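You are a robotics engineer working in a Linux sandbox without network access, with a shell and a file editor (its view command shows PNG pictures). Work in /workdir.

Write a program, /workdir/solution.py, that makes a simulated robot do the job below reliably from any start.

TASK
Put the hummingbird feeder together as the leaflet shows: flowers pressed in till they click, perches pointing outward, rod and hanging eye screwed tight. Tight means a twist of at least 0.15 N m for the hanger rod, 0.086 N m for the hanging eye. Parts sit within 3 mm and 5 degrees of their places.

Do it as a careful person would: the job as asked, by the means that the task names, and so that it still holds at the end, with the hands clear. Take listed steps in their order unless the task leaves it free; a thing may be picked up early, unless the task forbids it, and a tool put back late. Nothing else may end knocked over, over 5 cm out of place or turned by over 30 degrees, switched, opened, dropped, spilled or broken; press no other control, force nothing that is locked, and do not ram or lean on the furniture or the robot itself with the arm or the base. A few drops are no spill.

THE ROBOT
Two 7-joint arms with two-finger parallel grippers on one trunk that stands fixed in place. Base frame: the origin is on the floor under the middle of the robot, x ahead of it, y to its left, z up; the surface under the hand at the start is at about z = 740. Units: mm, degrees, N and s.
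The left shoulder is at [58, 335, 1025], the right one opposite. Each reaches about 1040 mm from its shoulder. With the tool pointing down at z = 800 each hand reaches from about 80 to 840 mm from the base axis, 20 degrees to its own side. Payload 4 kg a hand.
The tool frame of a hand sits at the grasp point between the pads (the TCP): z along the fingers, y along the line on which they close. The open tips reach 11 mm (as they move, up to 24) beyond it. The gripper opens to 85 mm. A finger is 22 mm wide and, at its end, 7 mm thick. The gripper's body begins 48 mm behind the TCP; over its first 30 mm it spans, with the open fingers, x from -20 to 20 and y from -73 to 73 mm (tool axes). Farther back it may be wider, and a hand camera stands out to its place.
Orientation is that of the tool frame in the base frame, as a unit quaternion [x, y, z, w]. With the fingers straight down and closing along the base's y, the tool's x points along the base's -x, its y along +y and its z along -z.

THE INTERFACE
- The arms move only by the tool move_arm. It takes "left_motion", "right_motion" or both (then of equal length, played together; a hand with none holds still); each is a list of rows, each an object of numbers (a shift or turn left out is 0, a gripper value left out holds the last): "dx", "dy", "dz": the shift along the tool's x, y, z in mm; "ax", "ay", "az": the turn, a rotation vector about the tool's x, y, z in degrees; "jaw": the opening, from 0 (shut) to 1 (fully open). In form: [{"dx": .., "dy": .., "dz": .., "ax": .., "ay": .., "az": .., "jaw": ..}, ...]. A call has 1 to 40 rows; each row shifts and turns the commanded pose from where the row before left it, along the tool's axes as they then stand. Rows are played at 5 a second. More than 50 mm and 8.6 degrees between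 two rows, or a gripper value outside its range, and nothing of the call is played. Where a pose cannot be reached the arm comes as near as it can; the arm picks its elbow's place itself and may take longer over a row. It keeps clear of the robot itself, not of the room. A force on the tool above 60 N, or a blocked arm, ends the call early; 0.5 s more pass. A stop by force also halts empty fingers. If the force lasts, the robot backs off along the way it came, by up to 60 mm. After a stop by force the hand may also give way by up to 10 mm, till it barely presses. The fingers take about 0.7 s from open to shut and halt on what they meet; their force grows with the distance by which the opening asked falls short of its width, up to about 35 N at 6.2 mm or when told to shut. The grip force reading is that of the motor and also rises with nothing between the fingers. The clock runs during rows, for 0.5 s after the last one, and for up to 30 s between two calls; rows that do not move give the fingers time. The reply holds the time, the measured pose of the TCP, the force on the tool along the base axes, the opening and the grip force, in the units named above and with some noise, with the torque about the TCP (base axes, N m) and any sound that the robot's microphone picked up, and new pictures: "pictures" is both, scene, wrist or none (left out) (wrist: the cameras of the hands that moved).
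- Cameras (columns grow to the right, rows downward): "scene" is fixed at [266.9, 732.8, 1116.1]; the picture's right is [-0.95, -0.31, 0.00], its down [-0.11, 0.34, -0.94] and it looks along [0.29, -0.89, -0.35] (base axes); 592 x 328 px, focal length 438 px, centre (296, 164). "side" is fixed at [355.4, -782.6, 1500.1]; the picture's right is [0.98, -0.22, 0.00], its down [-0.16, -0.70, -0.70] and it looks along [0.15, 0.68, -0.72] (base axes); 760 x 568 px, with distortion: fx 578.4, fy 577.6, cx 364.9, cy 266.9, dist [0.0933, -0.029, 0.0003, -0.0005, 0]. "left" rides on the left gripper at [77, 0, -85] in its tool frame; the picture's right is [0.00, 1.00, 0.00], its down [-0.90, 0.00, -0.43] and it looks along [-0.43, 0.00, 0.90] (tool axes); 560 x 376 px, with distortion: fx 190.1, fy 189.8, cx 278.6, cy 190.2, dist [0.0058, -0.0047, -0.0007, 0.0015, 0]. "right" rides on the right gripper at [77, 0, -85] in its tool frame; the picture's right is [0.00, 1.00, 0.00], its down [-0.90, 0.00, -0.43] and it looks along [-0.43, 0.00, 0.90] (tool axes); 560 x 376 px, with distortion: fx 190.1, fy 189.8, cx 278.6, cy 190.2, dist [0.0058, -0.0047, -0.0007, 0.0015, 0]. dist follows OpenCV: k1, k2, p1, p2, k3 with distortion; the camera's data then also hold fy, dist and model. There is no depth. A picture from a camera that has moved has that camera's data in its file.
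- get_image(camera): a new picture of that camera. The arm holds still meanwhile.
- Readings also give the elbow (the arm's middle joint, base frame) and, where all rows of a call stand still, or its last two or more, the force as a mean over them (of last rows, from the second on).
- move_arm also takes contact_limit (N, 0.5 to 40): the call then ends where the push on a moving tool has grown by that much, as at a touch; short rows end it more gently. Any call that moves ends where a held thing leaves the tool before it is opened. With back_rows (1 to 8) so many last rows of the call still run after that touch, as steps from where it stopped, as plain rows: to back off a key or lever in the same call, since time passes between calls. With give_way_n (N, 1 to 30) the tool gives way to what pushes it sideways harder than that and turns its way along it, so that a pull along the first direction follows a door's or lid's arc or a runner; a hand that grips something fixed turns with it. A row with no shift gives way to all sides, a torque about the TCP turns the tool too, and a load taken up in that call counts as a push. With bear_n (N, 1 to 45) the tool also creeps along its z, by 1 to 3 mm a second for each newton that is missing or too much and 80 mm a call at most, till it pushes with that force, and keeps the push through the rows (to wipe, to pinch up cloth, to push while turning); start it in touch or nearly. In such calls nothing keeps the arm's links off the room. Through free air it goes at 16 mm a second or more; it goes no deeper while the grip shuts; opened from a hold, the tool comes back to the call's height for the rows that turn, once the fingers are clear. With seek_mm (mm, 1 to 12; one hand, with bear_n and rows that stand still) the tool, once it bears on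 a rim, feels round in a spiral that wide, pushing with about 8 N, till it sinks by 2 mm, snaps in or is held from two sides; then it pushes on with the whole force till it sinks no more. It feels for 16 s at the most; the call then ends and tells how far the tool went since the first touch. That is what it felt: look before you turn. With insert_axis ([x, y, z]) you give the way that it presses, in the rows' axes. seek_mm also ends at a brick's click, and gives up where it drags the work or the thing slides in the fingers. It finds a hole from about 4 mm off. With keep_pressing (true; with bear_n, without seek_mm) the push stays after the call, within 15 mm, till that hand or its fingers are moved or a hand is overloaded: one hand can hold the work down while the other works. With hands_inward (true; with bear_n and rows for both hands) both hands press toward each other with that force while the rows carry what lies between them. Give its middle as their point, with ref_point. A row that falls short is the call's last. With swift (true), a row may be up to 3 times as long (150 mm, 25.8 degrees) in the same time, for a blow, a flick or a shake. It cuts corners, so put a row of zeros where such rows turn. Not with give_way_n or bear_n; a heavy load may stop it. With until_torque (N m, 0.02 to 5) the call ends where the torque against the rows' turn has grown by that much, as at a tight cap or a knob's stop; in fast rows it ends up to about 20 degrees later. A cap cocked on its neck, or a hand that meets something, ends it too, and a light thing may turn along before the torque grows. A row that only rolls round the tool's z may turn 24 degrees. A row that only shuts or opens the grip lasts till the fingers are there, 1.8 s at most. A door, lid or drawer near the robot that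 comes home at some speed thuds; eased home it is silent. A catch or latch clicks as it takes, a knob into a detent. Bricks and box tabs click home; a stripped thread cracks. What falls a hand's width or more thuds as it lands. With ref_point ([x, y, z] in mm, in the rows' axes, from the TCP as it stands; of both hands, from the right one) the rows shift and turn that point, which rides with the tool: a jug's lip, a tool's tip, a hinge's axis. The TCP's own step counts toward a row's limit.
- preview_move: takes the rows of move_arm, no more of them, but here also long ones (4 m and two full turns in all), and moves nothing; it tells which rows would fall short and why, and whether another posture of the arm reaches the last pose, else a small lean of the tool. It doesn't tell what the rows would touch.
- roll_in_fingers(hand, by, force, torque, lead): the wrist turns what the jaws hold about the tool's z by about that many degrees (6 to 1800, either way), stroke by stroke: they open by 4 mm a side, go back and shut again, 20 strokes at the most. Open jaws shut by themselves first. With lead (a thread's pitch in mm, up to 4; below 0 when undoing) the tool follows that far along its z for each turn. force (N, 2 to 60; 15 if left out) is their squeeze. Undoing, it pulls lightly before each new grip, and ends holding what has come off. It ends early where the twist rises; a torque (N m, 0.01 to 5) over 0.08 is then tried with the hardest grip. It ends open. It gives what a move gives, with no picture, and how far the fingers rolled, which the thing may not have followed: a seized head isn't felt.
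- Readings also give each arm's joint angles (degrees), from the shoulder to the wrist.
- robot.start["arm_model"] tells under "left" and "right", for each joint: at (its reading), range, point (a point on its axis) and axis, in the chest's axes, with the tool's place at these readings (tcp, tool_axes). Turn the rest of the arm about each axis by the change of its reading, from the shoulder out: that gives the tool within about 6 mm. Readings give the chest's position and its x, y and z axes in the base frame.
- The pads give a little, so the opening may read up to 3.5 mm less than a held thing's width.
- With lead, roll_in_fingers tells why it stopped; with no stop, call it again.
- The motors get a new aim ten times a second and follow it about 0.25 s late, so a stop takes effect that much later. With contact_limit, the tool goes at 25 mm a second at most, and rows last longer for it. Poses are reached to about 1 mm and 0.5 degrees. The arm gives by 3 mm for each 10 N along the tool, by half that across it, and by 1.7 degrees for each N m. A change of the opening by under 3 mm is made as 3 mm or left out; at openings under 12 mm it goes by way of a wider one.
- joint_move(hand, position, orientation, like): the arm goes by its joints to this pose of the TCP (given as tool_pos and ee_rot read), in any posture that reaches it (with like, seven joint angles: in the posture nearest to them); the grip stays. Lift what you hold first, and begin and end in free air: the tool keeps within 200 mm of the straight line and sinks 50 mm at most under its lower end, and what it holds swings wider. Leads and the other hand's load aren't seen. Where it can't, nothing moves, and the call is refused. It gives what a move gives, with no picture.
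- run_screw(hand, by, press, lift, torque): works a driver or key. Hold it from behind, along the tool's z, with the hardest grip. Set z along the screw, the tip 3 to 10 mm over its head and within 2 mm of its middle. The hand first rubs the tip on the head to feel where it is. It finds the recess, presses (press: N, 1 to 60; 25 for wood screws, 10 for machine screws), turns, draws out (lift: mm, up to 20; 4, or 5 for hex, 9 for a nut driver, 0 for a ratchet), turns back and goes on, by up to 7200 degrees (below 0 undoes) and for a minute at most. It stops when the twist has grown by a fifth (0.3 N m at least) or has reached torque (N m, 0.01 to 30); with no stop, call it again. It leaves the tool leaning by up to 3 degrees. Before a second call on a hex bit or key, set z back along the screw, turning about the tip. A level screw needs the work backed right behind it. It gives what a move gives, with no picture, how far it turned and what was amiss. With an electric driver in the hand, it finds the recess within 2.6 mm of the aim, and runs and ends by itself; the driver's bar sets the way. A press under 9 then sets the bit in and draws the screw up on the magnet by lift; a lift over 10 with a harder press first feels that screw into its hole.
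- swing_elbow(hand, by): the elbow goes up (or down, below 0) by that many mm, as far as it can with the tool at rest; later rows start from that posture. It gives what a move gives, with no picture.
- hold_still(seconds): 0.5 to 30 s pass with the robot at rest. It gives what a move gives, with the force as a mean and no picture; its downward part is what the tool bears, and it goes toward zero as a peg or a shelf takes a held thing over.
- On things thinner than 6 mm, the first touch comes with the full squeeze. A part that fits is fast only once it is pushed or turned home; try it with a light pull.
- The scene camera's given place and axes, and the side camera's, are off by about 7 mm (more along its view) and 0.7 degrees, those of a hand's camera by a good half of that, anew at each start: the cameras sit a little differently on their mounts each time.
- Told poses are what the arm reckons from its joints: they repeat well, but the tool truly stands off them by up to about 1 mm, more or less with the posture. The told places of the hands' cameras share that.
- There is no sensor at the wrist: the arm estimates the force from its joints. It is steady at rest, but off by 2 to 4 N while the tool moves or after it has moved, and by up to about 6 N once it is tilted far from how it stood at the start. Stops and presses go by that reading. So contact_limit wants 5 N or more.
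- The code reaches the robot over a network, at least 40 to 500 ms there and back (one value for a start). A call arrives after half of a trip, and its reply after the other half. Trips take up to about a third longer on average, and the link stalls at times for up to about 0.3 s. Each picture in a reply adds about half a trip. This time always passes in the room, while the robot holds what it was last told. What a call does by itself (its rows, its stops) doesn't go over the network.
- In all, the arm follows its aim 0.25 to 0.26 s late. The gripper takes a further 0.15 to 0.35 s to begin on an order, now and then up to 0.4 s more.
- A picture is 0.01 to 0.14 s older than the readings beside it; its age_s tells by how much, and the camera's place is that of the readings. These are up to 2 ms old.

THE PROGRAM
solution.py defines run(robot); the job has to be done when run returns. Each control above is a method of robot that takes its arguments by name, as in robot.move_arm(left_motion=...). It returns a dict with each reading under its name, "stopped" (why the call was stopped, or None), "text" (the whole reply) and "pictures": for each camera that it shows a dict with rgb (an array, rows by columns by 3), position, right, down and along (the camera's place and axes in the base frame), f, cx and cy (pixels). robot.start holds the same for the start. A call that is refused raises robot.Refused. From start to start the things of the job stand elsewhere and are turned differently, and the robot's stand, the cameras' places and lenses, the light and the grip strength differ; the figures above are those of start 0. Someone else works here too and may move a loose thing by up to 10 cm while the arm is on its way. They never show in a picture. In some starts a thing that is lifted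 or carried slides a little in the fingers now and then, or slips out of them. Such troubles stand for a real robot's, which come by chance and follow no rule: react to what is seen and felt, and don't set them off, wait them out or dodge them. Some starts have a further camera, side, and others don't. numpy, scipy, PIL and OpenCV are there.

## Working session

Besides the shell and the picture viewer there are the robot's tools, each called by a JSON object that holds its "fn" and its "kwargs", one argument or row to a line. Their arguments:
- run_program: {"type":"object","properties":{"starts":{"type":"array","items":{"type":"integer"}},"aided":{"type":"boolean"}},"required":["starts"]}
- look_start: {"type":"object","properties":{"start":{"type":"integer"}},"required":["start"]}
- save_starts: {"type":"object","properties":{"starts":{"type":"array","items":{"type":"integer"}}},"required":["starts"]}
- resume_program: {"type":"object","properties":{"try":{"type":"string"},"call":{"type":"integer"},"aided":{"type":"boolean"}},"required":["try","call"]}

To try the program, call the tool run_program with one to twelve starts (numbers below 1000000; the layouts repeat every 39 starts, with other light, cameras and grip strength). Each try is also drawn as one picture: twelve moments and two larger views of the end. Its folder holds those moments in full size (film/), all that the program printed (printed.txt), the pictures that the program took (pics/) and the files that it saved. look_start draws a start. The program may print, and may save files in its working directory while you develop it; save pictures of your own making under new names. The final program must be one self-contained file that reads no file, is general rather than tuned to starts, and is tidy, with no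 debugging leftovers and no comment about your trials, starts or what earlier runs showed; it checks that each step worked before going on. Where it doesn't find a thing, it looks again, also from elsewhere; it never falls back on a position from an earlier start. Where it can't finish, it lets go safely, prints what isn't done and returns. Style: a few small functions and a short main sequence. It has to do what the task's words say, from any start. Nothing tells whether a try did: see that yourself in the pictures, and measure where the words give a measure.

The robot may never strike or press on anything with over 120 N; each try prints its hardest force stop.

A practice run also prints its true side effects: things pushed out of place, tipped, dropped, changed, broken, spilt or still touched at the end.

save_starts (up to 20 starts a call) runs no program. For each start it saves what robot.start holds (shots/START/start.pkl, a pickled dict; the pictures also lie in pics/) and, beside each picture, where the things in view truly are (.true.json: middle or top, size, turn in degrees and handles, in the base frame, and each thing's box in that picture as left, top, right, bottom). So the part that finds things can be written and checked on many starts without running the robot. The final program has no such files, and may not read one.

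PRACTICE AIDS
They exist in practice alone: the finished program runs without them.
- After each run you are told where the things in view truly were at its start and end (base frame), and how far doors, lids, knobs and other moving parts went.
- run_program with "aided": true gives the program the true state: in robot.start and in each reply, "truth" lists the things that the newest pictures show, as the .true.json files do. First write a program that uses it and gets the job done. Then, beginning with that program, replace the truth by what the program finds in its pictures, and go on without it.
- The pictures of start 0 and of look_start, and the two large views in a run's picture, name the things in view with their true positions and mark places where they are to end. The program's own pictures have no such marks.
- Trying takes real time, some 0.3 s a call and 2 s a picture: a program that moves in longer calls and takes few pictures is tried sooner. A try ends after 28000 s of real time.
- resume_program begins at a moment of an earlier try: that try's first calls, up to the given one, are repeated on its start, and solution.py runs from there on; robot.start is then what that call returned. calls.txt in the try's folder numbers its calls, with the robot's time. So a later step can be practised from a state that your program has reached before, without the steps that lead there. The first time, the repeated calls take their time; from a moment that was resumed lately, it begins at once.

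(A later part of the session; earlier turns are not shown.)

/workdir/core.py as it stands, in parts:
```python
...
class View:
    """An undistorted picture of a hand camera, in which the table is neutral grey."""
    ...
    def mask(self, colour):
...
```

```bash
cd /workdir; ls -la --time-style=full-iso runs/*/survey.pkl; ls runs/013*; cat runs/013*/printed.txt | cut -c1-150
```

```text
-rw-r--r-- 1 agent agent 8878040 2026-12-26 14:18:33.193114390 +0000 runs/013_start16/survey.pkl
-rw-r--r-- 1 agent agent 8876484 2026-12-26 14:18:35.573114477 +0000 runs/013_start18/survey.pkl
-rw-r--r-- 1 agent agent 8877786 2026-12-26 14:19:26.213116328 +0000 runs/013_start19/survey.pkl
-rw-r--r-- 1 agent agent 8877214 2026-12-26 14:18:35.277114466 +0000 runs/013_start24/survey.pkl
-rw-r--r-- 1 agent agent 8876630 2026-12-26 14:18:40.213114647 +0000 runs/013_start29/survey.pkl
-rw-r--r-- 1 agent agent 8878332 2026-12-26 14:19:21.273116147 +0000 runs/013_start38/survey.pkl
runs/013_start16:
calls.txt
film
film.png
pics
printed.txt
solution.py
survey.pkl

runs/013_start18:
calls.txt
film
film.png
pics
printed.txt
solution.py
survey.pkl

runs/013_start19:
calls.txt
film
film.png
pics
printed.txt
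solution.py
survey.pkl

runs/013_start24:
calls.txt
film
film.png
pics
printed.txt
solution.py
survey.pkl

runs/013_start29:
calls.txt
film
film.png
pics
printed.txt
solution.py
survey.pkl

runs/013_start38:
calls.txt
film
film.png
pics
printed.txt
solution.py
survey.pkl
[2.0] l view: p=[689.9 400.1 929. ] err=[0.22 0.17 0.97 0.12 0.01 0.03] gap=85.2 F=[ 2.5 -1.   0.5] T=[0.11, 0.43, -0.02] gf=0.1 
[-22.0, 46.4, -33.0, 65.9, 27.0, 64.4, 149.1]
[4.1] l view: p=[380.  480.  990.3] err=[ 0.    0.   -0.3   0.25 -0.03 -0.11] gap=85.2 F=[ 0.8  0.3 -0.5] T=[-0.11, 0.18, -0.08] gf=0.1 
[-55.9, 12.9, -36.8, 105.6, 8.3, 64.1, 156.8]
[6.4] r view: p=[ 689.7 -400.7  930.4] err=[-0.04 -0.74 -0.43  0.08 -0.03 -0.27] gap=85.2 F=[ 0.9  0.6 -1.2] T=[-0.02, 0.04, -0.09] gf=0.0 
[-19.4, 45.1, -26.9, 66.0, 21.9, 63.5, 152.4]
[8.6] r view: p=[ 380.2 -480.4  990.5] err=[-0.41 -0.18 -0.5  -0.29 -0.14  0.1 ] gap=85.2 F=[2.3 1.  1.1] T=[0.04, 0.35, 0.11] gf=0.0 
[-49.4, 11.7, -28.6, 105.8, 6.1, 63.8, 159.3]
[10.8] l view: p=[519.5 119.8 919.7] err=[ 0.46 -0.28  0.3  -0.12 -0.1  -0.07] gap=85.2 F=[ 0.1 -0.8  0.2] T=[0.08, 0.04, -0.01] gf=0.1 
[-1.0, 40.6, -44.8, 84.4, 29.9, 67.3, 141.4]
[13.0] l view: p=[519.8 119.8 920.1] err=[ 0.22  0.18 -0.1  -0.15  0.33  0.05] gap=85.2 F=[ 0.   0.2 -0.1] T=[-0.07, 0.05, -0.02] gf=0.0 
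[42.4, 34.7, 29.8, 86.2, -18.6, 64.1, 86.3]
[15.5] l view: p=[520.2 120.1 919.4] err=[ 0.2  -0.1   0.6  -0.23  0.    0.06] gap=85.2 F=[ 0.5  0.1 -0.6] T=[-0.08, 0.07, -0.02] gf=0.0 
[60.6, 47.1, 68.3, 86.9, -44.6, 76.5, 12.1]
[18.1] l view: p=[519.9 120.2 919.4] err=[ 0.21 -0.08  0.6  -0.25  0.07 -0.  ] gap=85.2 F=[ 0.4  0.2 -0.5] T=[-0.11, 0.12, -0.08] gf=0.1 
[64.7, 59.1, 88.1, 87.2, -59.0, 89.6, -73.0]
[23.2] r view: p=[ 520.  -119.   919.9] err=[-0.18  0.98  0.1   0.12 -0.1  -0.02] gap=85.2 F=[ 0.8 -1.3  0.4] T=[0.11, 0.06, 0.17] gf=0.0 
[2.0, 38.9, -38.9, 84.3, 25.7, 65.9, 144.8]
[25.4] r view: p=[ 520.1 -120.1  919.4] err=[-0.11  0.09  0.6  -0.15 -0.17  0.14] gap=85.2 F=[1.2 0.6 0.9] T=[-0.07, 0.24, 0.12] gf=0.0 
[45.9, 35.7, 35.4, 86.4, -21.7, 64.7, 88.6]
[27.8] r view: p=[ 519.3 -120.   919.7] err=[-0.7  -0.    0.3  -0.    0.23  0.08] gap=85.2 F=[1.4 1.3 0.9] T=[-0.07, 0.24, 0.01] gf=0.0 
[62.5, 49.7, 73.6, 87.3, -48.2, 79.1, 14.7]
[30.5] r view: p=[ 520.  -119.8  919.9] err=[-0.2   0.02  0.1   0.18  0.32 -0.3 ] gap=85.2 F=[0.8 0.1 0.7] T=[-0.07, 0.12, 0.18] gf=0.0 
[64.9, 61.7, 91.8, 87.1, -61.6, 92.6, -71.4]
[2.3] l view: p=[690.2 399.7 930.2] err=[-0.11 -0.36 -0.17 -0.08 -0.03  0.28] gap=85.2 F=[ 2.  -0.2 -0.9] T=[0.01, 0.45, -0.08] gf=0.1 
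[-12.8, 43.1, -13.0, 66.2, 10.5, 61.7, 159.2]
[4.5] l view: p=[380.  479.1 989.6] err=[ 0.57 -0.7   0.4   0.14  0.29 -0.14] gap=85.2 F=[ 0.8 -0.6  0.8] T=[0.1, 0.23, 0.14] gf=0.0 
[-33.6, 10.4, -9.7, 106.2, 1.7, 63.8, 163.8]
[6.9] r view: p=[ 689.5 -400.9  929.9] err=[ 0.16 -1.02  0.03  0.04  0.09  0.31] gap=85.2 F=[2.2 0.5 1.5] T=[0.11, 0.32, -0.07] gf=0.0 
[-20.0, 45.4, -28.3, 66.0, 23.1, 63.7, 151.1]
[9.1] r view: p=[ 379.6 -480.4  990.4] err=[ 0.06 -0.56 -0.4   0.22 -0.08 -0.15] gap=85.2 F=[1.7 0.  1.1] T=[0.07, 0.2, -0.08] gf=0.1 
[-50.8, 12.0, -30.6, 105.8, 7.0, 64.0, 158.4]
[11.7] l view: p=[520.4 119.5 920. ] err=[-0.48 -0.42  0.   -0.22  0.13  0.2 ] gap=85.2 F=[ 0.2 -1.3  0.3] T=[0.15, 0.01, -0.02] gf=0.1 
[9.1, 35.8, -25.8, 84.4, 16.6, 63.7, 152.3]
[14.1] l view: p=[520.6 119.6 919.6] err=[ 0.34 -0.63  0.4  -0.15  0.17  0.14] gap=85.2 F=[ 0.5 -0.7  0.1] T=[0.02, 0.1, 0.03] gf=0.0 
[52.6, 39.3, 48.9, 86.3, -31.1, 68.8, 96.6]
[16.7] l view: p=[520.3 119.6 919.8] err=[0.3  0.4  0.2  0.23 0.11 0.21] gap=85.2 F=[ 2.1  0.6 -0.4] T=[-0.09, 0.17, 0.03] gf=0.0 
[64.7, 59.9, 89.2, 87.0, -59.8, 90.7, 22.6]
[19.6] l view: p=[520.4 119.4 919.6] err=[-0.63  0.35  0.4   0.16  0.01 -0.07] gap=85.2 F=[ 1.2 -1.4  1.1] T=[0.33, 0.08, -0.14] gf=0.0 
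[63.8, 69.6, 102.4, 86.7, -69.8, 103.0, -67.4]
[24.2] r view: p=[ 519.  -119.8  919.9] err=[0.95 0.37 0.1  0.23 0.02 0.08] gap=85.2 F=[ 1.9  1.3 -0.4] T=[-0.1, 0.19, -0.07] gf=0.0 
[1.3, 39.2, -40.3, 84.4, 26.6, 66.3, 143.9]
[26.6] r view: p=[ 519.9 -120.7  919.6] err=[-0.69 -0.16  0.4  -0.08  0.08 -0.04] gap=85.2 F=[ 1.6  0.2 -0.2] T=[0.14, 0.33, 0.11] gf=0.0 
[44.8, 35.3, 33.7, 86.4, -20.9, 64.5, 88.2]
[29.2] r view: p=[ 519.8 -120.6  919.3] err=[-0.2   0.6   0.7  -0.23 -0.    0.06] gap=85.2 F=[ 1.6 -0.3 -0.6] T=[0.15, 0.23, -0.18] gf=0.0 
[62.7, 50.9, 75.3, 87.0, -49.4, 80.5, 15.6]
[32.0] r view: p=[ 519.  -120.4  920. ] err=[ 0.48  0.96  0.    0.09  0.24 -0.16] gap=85.2 F=[ 0.7 -0.2  0.7] T=[0.21, 0.12, -0.07] gf=0.0 
[64.9, 62.6, 93.2, 87.2, -62.6, 93.9, -70.7]
[2.4] l view: p=[690.  399.9 929.4] err=[ 0.14 -0.07  0.59  0.04 -0.12  0.17] gap=85.1 F=[1.2 1.4 0.4] T=[-0.2, 0.3, -0.12] gf=0.1 
[-25.0, 48.2, -40.5, 65.9, 33.5, 66.2, 145.3]
[4.8] l view: p=[380.5 479.9 990. ] err=[-0.32 -0.39  0.   -0.14 -0.29  0.1 ] gap=85.1 F=[0.4 1.1 0.1] T=[-0.02, -0.03, -0.08] gf=0.2 
[-63.6, 14.9, -47.4, 105.5, 12.4, 64.5, 152.6]
[7.2] r view: p=[ 689.8 -400.6  930.4] err=[-0.1  -0.61 -0.42 -0.11  0.12 -0.06] gap=85.1 F=[ 0.3  1.2 -1.8] T=[-0.08, -0.05, -0.11] gf=0.1 
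[-25.6, 48.7, -42.1, 65.5, 34.6, 67.1, 144.8]
[9.6] r view: p=[ 380.2 -480.1  990.1] err=[-0.22  0.05 -0.1   0.03 -0.25  0.02] gap=85.1 F=[-0.5  1.5 -2.6] T=[-0.03, 0.03, 0.17] gf=0.0 
[-65.3, 15.4, -49.7, 105.6, 13.1, 64.6, 151.7]
[12.3] l view: p=[520.  119.4 919.3] err=[-0.1  -0.59  0.7  -0.22  0.13 -0.21] gap=85.1 F=[ 0.3 -0.2 -0.2] T=[0.17, -0.01, -0.09] gf=0.0 
[-3.2, 42.8, -50.2, 83.9, 34.0, 69.5, 138.1]
[14.8] l view: p=[520.3 119.7 919.6] err=[ 0.27 -0.32  0.4   0.01  0.16 -0.02] gap=85.1 F=[ 0.5  0.3 -0.3] T=[0.1, 0.23, -0.02] gf=0.0 
[38.2, 33.8, 22.7, 85.9, -14.1, 63.0, 82.4]
[17.5] l view: p=[521.1 120.  919.4] err=[ 1.1   0.    0.6   0.    0.   -0.08] gap=85.1 F=[0.5 1.  0.5] T=[-0.03, 0.06, -0.19] gf=0.0 
[64.5, 60.8, 90.3, 86.9, -60.8, 91.8, 22.8]
[20.5] l view: p=[520.4 119.7 918.9] err=[-0.33  0.37  1.1  -0.08  0.08 -0.07] gap=85.1 F=[0.1 0.  0.4] T=[0.14, 0.15, -0.06] gf=0.0 
[63.9, 70.4, 103.4, 87.1, -70.5, 103.5, -67.2]
[25.6] r view: p=[ 519.9 -119.5  920.2] err=[ 0.01  0.51 -0.2   0.13 -0.22  0.16] gap=85.1 F=[-0.2  1.3 -2.6] T=[-0.04, -0.07, 0.15] gf=0.1 
[-3.8, 43.0, -51.3, 84.2, 34.8, 69.4, 137.5]
[28.2] r view: p=[ 521.  -120.   919.9] err=[-0.09  1.    0.1   0.08 -0.08  0.13] gap=85.1 F=[ 1.2  1.  -0.2] T=[0.0, 0.24, 0.09] gf=0.0 
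[37.3, 33.8, 21.1, 85.6, -12.9, 63.1, 81.2]
[30.7] r view: p=[ 520.8 -120.2  920. ] err=[0.8  0.2  0.   0.   0.   0.15] gap=85.1 F=[ 0.7  0.3 -1.1] T=[-0.02, 0.12, 0.12] gf=0.0 
[64.5, 60.0, 89.4, 86.8, -60.0, 91.0, 22.3]
[33.8] r view: p=[ 520.7 -120.5  919.3] err=[ 0.44 -0.74  0.7   0.16 -0.01  0.35] gap=85.1 F=[-1.3  1.7 -0.7] T=[-0.29, -0.21, 0.0] gf=0.0 
[64.0, 69.9, 102.9, 87.2, -70.0, 102.8, -67.5]
[2.6] l view: p=[690.7 399.6 930.1] err=[-0.52 -0.63  0.02 -0.11  0.08  0.2 ] gap=85.3 F=[1.1 1.2 1.4] T=[-0.22, 0.06, 0.0] gf=0.1 
[-11.2, 42.9, -9.7, 66.2, 7.8, 61.6, 160.8]
[4.7] l view: p=[379.8 479.2 990.6] err=[ 0.66 -0.49 -0.6   0.08 -0.22  0.07] gap=85.3 F=[ 0.7 -0.4  0.7] T=[0.08, -0.01, 0.02] gf=0.0 
[-30.0, 9.8, -5.5, 106.6, 1.0, 63.5, 164.7]
[6.9] r view: p=[ 689.4 -400.5  929.4] err=[ 0.47 -0.71  0.5  -0.24  0.04 -0.02] gap=85.3 F=[-0.6  0.   0.7] T=[0.1, 0.16, -0.03] gf=0.0 
[-31.5, 55.4, -61.2, 65.4, 51.3, 74.0, 136.2]
[9.0] r view: p=[ 379.7 -480.2  990. ] err=[ 0.11 -0.34  0.   -0.07  0.15 -0.17] gap=85.3 F=[ 1.1 -0.3  0. ] T=[0.12, 0.48, -0.19] gf=0.0 
[-80.3, 29.8, -80.0, 105.0, 30.8, 72.0, 132.3]
[11.5] l view: p=[520.4 119.1 919.9] err=[-0.55 -0.82  0.1  -0.11  0.01  0.27] gap=85.3 F=[-0.8  1.1  0.6] T=[-0.15, -0.17, -0.04] gf=0.0 
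[10.7, 35.2, -22.9, 84.5, 14.6, 63.1, 154.0]
[13.8] l view: p=[520.1 119.1 919.4] err=[ 0.89 -0.18  0.6  -0.08 -0.08 -0.22] gap=85.3 F=[-0.8  0.2  1.3] T=[-0.02, -0.22, -0.01] gf=0.0 
[54.0, 40.1, 51.2, 86.4, -32.4, 69.4, 97.3]
[16.3] l view: p=[520.1 119.4 919.4] err=[ 0.1   0.6   0.6   0.23  0.23 -0.05] gap=85.3 F=[-0.5 -0.7  1. ] T=[0.04, -0.16, 0.07] gf=0.1 
[64.8, 58.9, 87.7, 87.0, -58.7, 89.3, 21.6]
[19.1] l view: p=[520.3 119.6 919.4] err=[-0.42  0.27  0.6  -0.08  0.08  0.05] gap=85.3 F=[-0.8  1.6  2. ] T=[-0.26, -0.28, 0.02] gf=0.0 
[64.2, 69.0, 101.6, 87.0, -69.1, 101.7, -67.6]
[23.8] r view: p=[ 520.4 -120.2  919.5] err=[-0.36 -0.26  0.5  -0.12  0.1   0.01] gap=85.3 F=[0.3 0.3 0.5] T=[-0.06, 0.28, 0.17] gf=0.0 
[-9.2, 50.3, -66.6, 83.8, 46.5, 76.4, 129.0]
[26.0] r view: p=[ 520.4 -120.3  920.3] err=[-0.33  0.37 -0.3   0.07  0.25 -0.02] gap=85.3 F=[-0.9  1.7 -0.1] T=[-0.22, 0.03, -0.11] gf=0.1 
[27.5, 32.9, 5.3, 85.4, -3.5, 62.0, 73.5]
[28.3] r view: p=[ 519.9 -120.5  919.4] err=[-0.1   0.5   0.6   0.11  0.11 -0.01] gap=85.3 F=[-1.1  1.3 -1. ] T=[-0.23, 0.09, 0.02] gf=0.1 
[63.0, 51.7, 76.7, 87.2, -50.7, 81.3, 16.3]
[31.0] r view: p=[ 519.9 -120.3  919.2] err=[ 0.31  0.07  0.8   0.07 -0.25 -0.05] gap=85.3 F=[ 0.6  1.1 -0.6] T=[-0.24, 0.25, -0.04] gf=0.1 
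[64.7, 63.0, 93.7, 87.4, -63.5, 94.5, -70.6]
[2.1] l view: p=[690.3 399.8 929.4] err=[-0.1  -0.27  0.64 -0.08 -0.03  0.27] gap=85.2 F=[ 0.   2.2 -2.5] T=[-0.4, -0.02, -0.11] gf=0.1 
[-24.1, 47.9, -38.7, 65.7, 32.0, 66.0, 146.4]
[4.5] l view: p=[380.5 479.8 989.3] err=[-0.26 -0.47  0.7   0.04 -0.11  0.26] gap=85.2 F=[ 0.3 -0.5 -0.7] T=[0.24, -0.01, -0.14] gf=0.0 
[-61.7, 14.5, -44.9, 105.6, 11.4, 64.4, 153.8]
[7.0] r view: p=[ 690.1 -400.3  929.6] err=[-0.13 -0.26  0.42  0.06 -0.14 -0.24] gap=85.2 F=[ 0.  -0.5  0.3] T=[0.24, -0.15, 0.21] gf=0.0 
[-31.2, 55.0, -60.3, 65.5, 50.8, 73.6, 136.6]
[9.4] r view: p=[ 379.5 -480.   989.4] err=[ 0.39 -0.32  0.6  -0.11  0.04  0.08] gap=85.2 F=[ 1.1 -1.   0.2] T=[0.25, 0.22, 0.18] gf=0.0 
[-79.9, 28.7, -78.7, 105.2, 29.8, 71.2, 133.1]
[12.0] l view: p=[519.9 119.4 919.6] err=[-0.01 -0.61  0.4   0.01  0.11  0.06] gap=85.2 F=[ 1.  -0.8 -0.6] T=[0.21, 0.24, 0.01] gf=0.0 
[-2.8, 42.3, -49.1, 84.0, 33.0, 68.9, 139.3]
[14.6] l view: p=[520.  119.5 919.9] err=[ 0.5  -0.04  0.1   0.33  0.15  0.23] gap=85.2 F=[-0.5  0.6 -1.1] T=[-0.09, -0.16, -0.06] gf=0.0 
[39.4, 33.8, 24.3, 86.4, -15.0, 62.7, 83.3]
[17.4] l view: p=[520.  119.4 920. ] err=[0.   0.6  0.   0.   0.11 0.31] gap=85.2 F=[-0.8  0.9 -1.3] T=[-0.24, 0.01, -0.15] gf=0.1 
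[61.6, 48.2, 70.6, 87.0, -46.1, 77.6, 13.3]
[20.4] l view: p=[519.9 119.8 919.2] err=[-0.19 -0.12  0.8  -0.32 -0.01  0.02] gap=85.2 F=[ 1.4  1.1 -0.2] T=[-0.21, 0.19, -0.12] gf=0.1 
[64.9, 60.2, 89.6, 87.3, -60.2, 90.8, -72.3]
[25.4] r view: p=[ 519.4 -119.6  919.6] err=[0.52 0.5  0.4  0.   0.   0.18] gap=85.2 F=[-0.5  0.8  0.7] T=[-0.12, -0.02, 0.08] gf=0.0 
[-9.0, 50.0, -66.1, 83.9, 46.1, 76.1, 129.2]
[27.9] r view: p=[ 520.  -119.9  920.3] err=[ 0.1   0.01 -0.3   0.09 -0.24  0.2 ] gap=85.2 F=[-0.1 -0.9  0.2] T=[0.31, -0.06, 0.07] gf=0.1 
[28.0, 32.9, 5.7, 85.2, -3.4, 62.2, 73.1]
[30.5] r view: p=[ 519.7 -119.9  919.5] err=[-0.3  -0.1   0.5   0.    0.11 -0.29] gap=85.2 F=[-0.3 -0.9  1. ] T=[0.25, -0.13, 0.08] gf=0.0 
[63.2, 51.9, 77.2, 87.2, -50.9, 81.6, 16.7]
[33.5] r view: p=[ 520.  -120.   919.4] err=[ 0.    0.    0.6   0.17  0.15 -0.15] gap=85.2 F=[-0.1  0.6  0.6] T=[0.05, 0.02, 0.06] gf=0.0 
[64.8, 63.5, 94.3, 87.2, -63.6, 94.9, -70.4]
[2.2] l view: p=[690.4 399.7 929.7] err=[-0.21 -0.41  0.36 -0.24  0.06  0.04] gap=85.1 F=[ 1.8 -0.7 -0.9] T=[0.04, 0.53, -0.01] gf=0.0 
[-15.0, 43.8, -17.8, 66.0, 14.6, 62.3, 156.5]
[4.3] l view: p=[379.9 479.4 990.1] err=[ 0.46 -0.4  -0.1   0.04 -0.11  0.12] gap=85.1 F=[ 1.3 -1.4  1.6] T=[0.29, 0.15, -0.05] gf=0.1 
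[-38.3, 10.5, -15.3, 106.3, 3.0, 63.5, 162.7]
[6.1] r view: p=[ 689.6 -400.8  929.6] err=[ 0.15 -0.91  0.34 -0.08  0.24 -0.04] gap=85.1 F=[-1.4  1.3  0.6] T=[-0.03, -0.1, -0.46] gf=0.1 
[-23.9, 47.7, -37.6, 65.4, 30.7, 66.0, 147.1]
[8.2] r view: p=[ 379.7 -480.4  990. ] err=[-0.02 -0.5   0.    0.04  0.11 -0.09] gap=85.1 F=[-1.6  3.7  0.3] T=[-0.63, -0.17, -0.1] gf=0.1 
[-60.5, 14.2, -43.0, 105.4, 10.6, 64.5, 154.6]
[10.4] l view: p=[520.1 119.8 919.8] err=[-0.13 -0.18  0.2  -0.24 -0.09  0.02] gap=85.1 F=[-1.5  1.2  1.4] T=[-0.23, -0.21, -0.06] gf=0.1 
[6.8, 36.5, -29.8, 84.5, 19.4, 64.1, 149.9]
[12.7] l view: p=[520.4 119.8 919.7] err=[ 0.16 -0.42  0.3   0.08 -0.08  0.03] gap=85.1 F=[-0.5  0.   0.1] T=[-0.16, 0.0, -0.1] gf=0.1 
[50.5, 37.8, 44.2, 86.4, -27.5, 67.0, 93.6]
[15.1] l view: p=[520.  120.1 919.6] err=[-0.   -0.1   0.4   0.11  0.11  0.15] gap=85.1 F=[ 0.1 -0.6  1.5] T=[0.06, 0.1, 0.04] gf=0.0 
[64.5, 57.4, 85.6, 87.1, -57.1, 87.7, 20.8]
[17.8] l view: p=[520.4 119.5 919.7] err=[-0.53  0.36  0.3  -0.08  0.08 -0.02] gap=85.1 F=[-0.4 -0.9 -0.2] T=[0.14, 0.21, 0.02] gf=0.1 
[64.3, 67.8, 100.1, 86.9, -67.9, 100.3, -68.4]
[22.1] r view: p=[ 519.7 -120.5  919.6] err=[ 0.38 -0.44  0.4  -0.11 -0.01 -0.  ] gap=85.1 F=[-0.9  1.5 -0.2] T=[-0.19, -0.06, -0.19] gf=0.0 
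[-2.7, 41.8, -48.2, 84.2, 32.3, 68.4, 139.7]
[24.4] r view: p=[ 520.2 -120.9  919.8] err=[-0.91  0.12  0.2   0.24  0.09  0.2 ] gap=85.1 F=[0.9 0.9 0.7] T=[-0.09, 0.11, -0.09] gf=0.0 
[39.5, 34.1, 25.0, 85.9, -15.6, 63.6, 83.5]
[26.8] r view: p=[ 520.1 -120.7  919.4] err=[ 0.1   0.7   0.6  -0.   -0.11 -0.02] gap=85.1 F=[-2.1  1.   0.8] T=[-0.12, -0.2, -0.11] gf=0.0 
[61.1, 48.0, 69.9, 86.8, -45.7, 77.6, 12.8]
[29.4] r view: p=[ 520.7 -120.9  919.7] err=[ 0.84 -0.78  0.3  -0.25 -0.07  0.25] gap=85.1 F=[-1.   1.3  0.8] T=[-0.17, 0.08, -0.08] gf=0.1 
[64.3, 59.9, 89.0, 86.9, -59.9, 90.9, -72.7]
```

```bash
cd /workdir && cat > sv.py <<'E'
import pickle,glob,sys,cv2,numpy as np
def load(s):
    return pickle.load(open(sorted(glob.glob(f'/workdir/runs/*_start{s}/survey.pkl'))[-1],'rb'))
def sheet(ims,name,cols=3,scale=1):
    ims=[cv2.resize(i,None,fx=scale,fy=scale,interpolation=cv2.INTER_AREA) for i in ims]
    while len(ims)%cols: ims.append(ims[0]*0)
    cv2.imwrite('/workdir/v/'+name+'.png',np.vstack([np.hstack(ims[i:i+cols]) for i in range(0,len(ims),cols)])[...,::-1])
if __name__=='__main__':
    D=load(sys.argv[1]); sheet([np.uint8(d[1]['rgb']) for d in D],'sv',3,.9)
E
python3 sv.py 19
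```

```text
(no output)
```

View /workdir/v/sv.png

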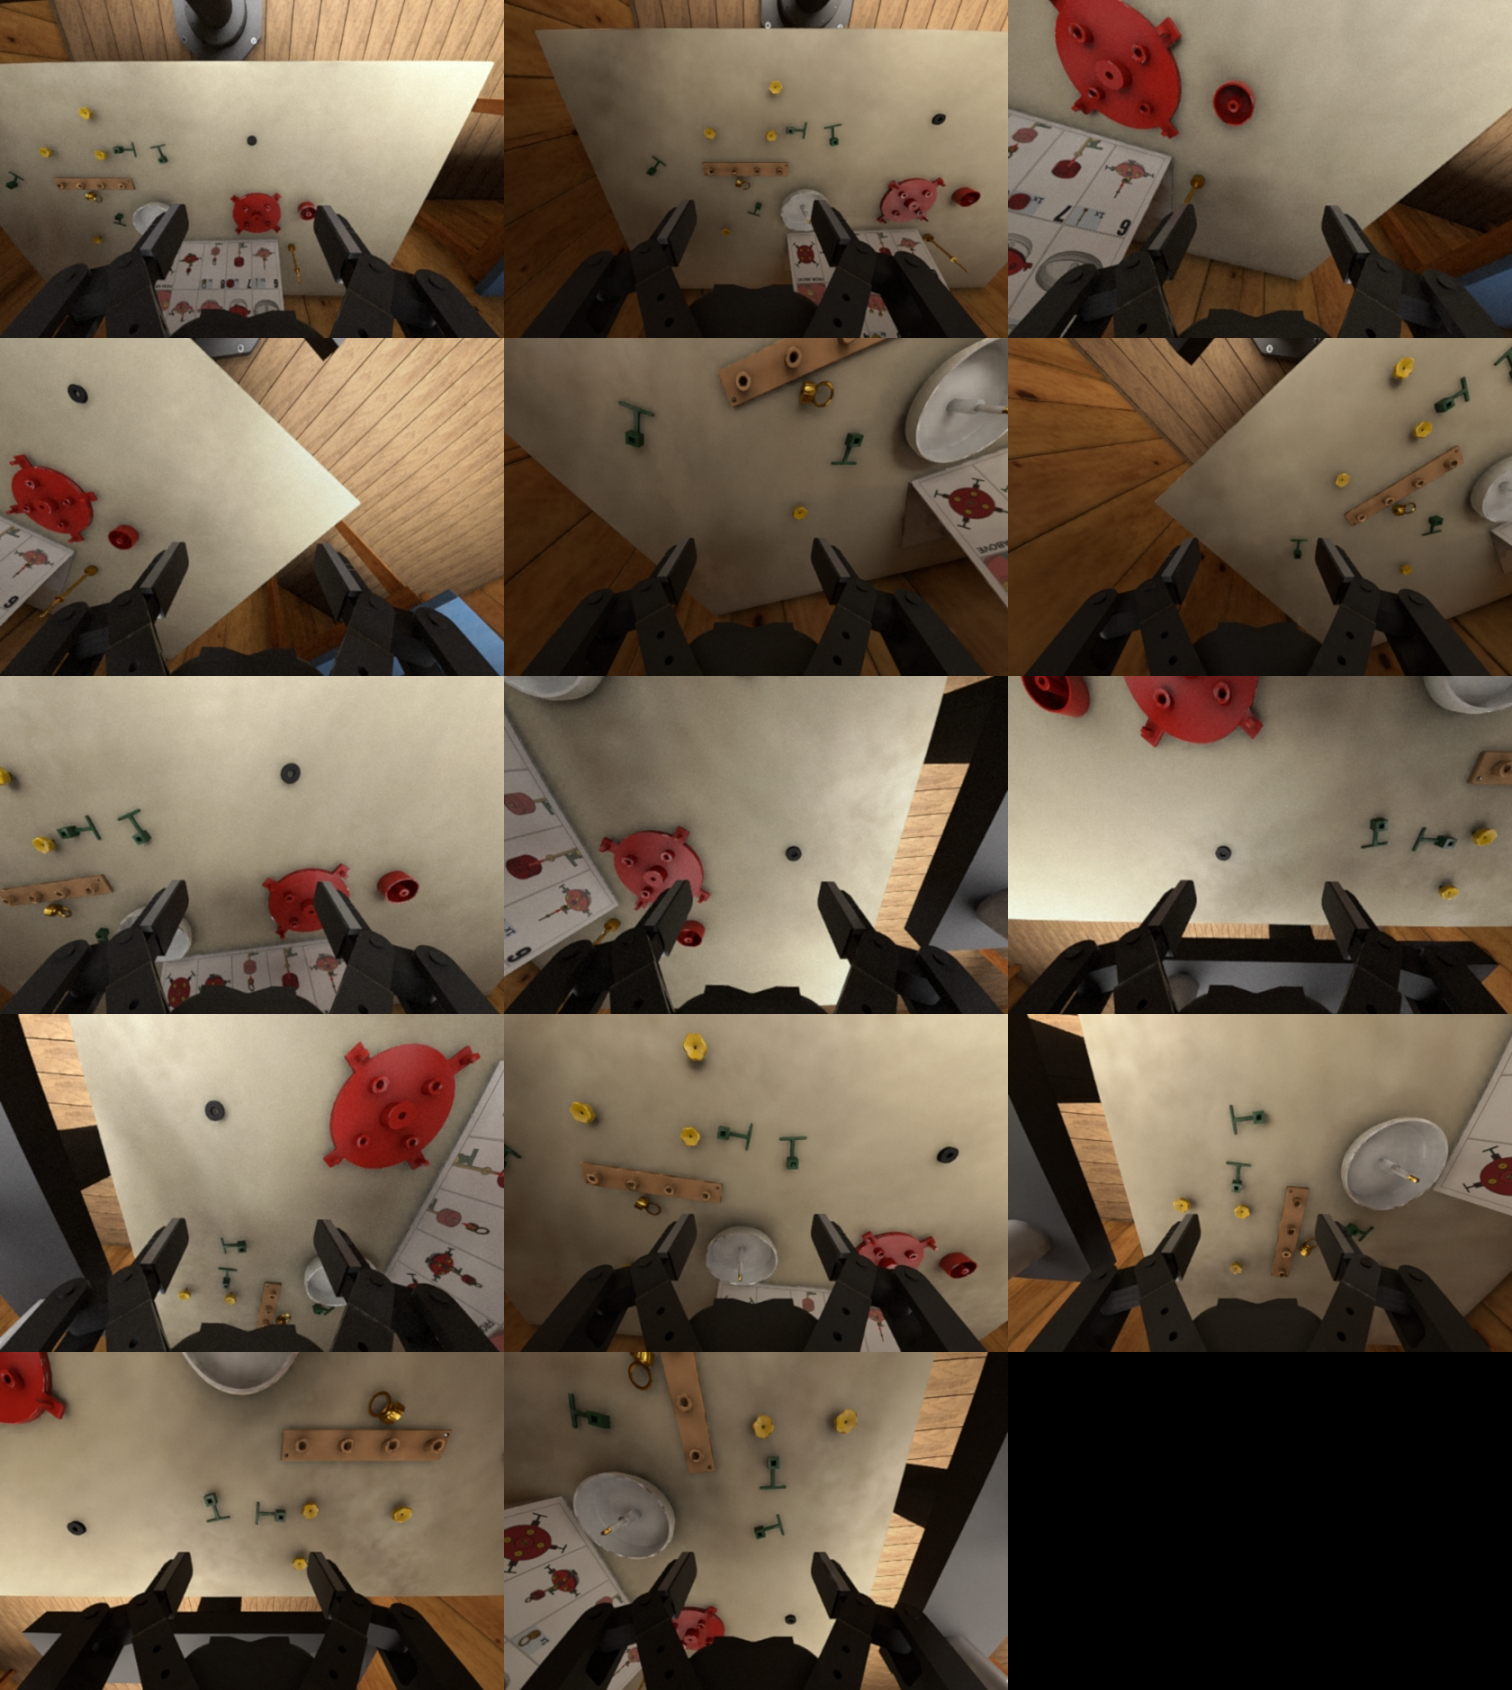

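```bash
cd /workdir && cat > t6.py <<'E'
from core import *
from sv import *
np.set_printoptions(precision=2,suppress=True,linewidth=150)
ims=[]
for s in(16,18,19,24,29,38):
    D=load(s)
    for k in(0,4,7,11):
        v=View(D[k][1],np.eye(4),D[k][2])
        im=np.clip(v.rgb*110,0,255)*.7
        for c,col in dict(white=(255,255,255),red=(255,0,0),wood=(150,80,200),brass=(255,200,0),green=(0,255,0),black=(0,0,255)).items():
            im[(v.mask(c)>0)&v.free]=col
        ims.append(np.uint8(im))
sheet(ims,'m',4,.7)
print([t for t in D[0][3] if 'leaf' in t['name']])
E
python3 t6.py
```

```text
[{'name': 'feeder leaflet', 'centre': [905.0, -99.0, 873.0], 'size': [420.0, 193.0, 265.0], 'yaw': -95.0, 'tilt': 0, 'foot_top_z': [740.0, 1005.0]}]
```

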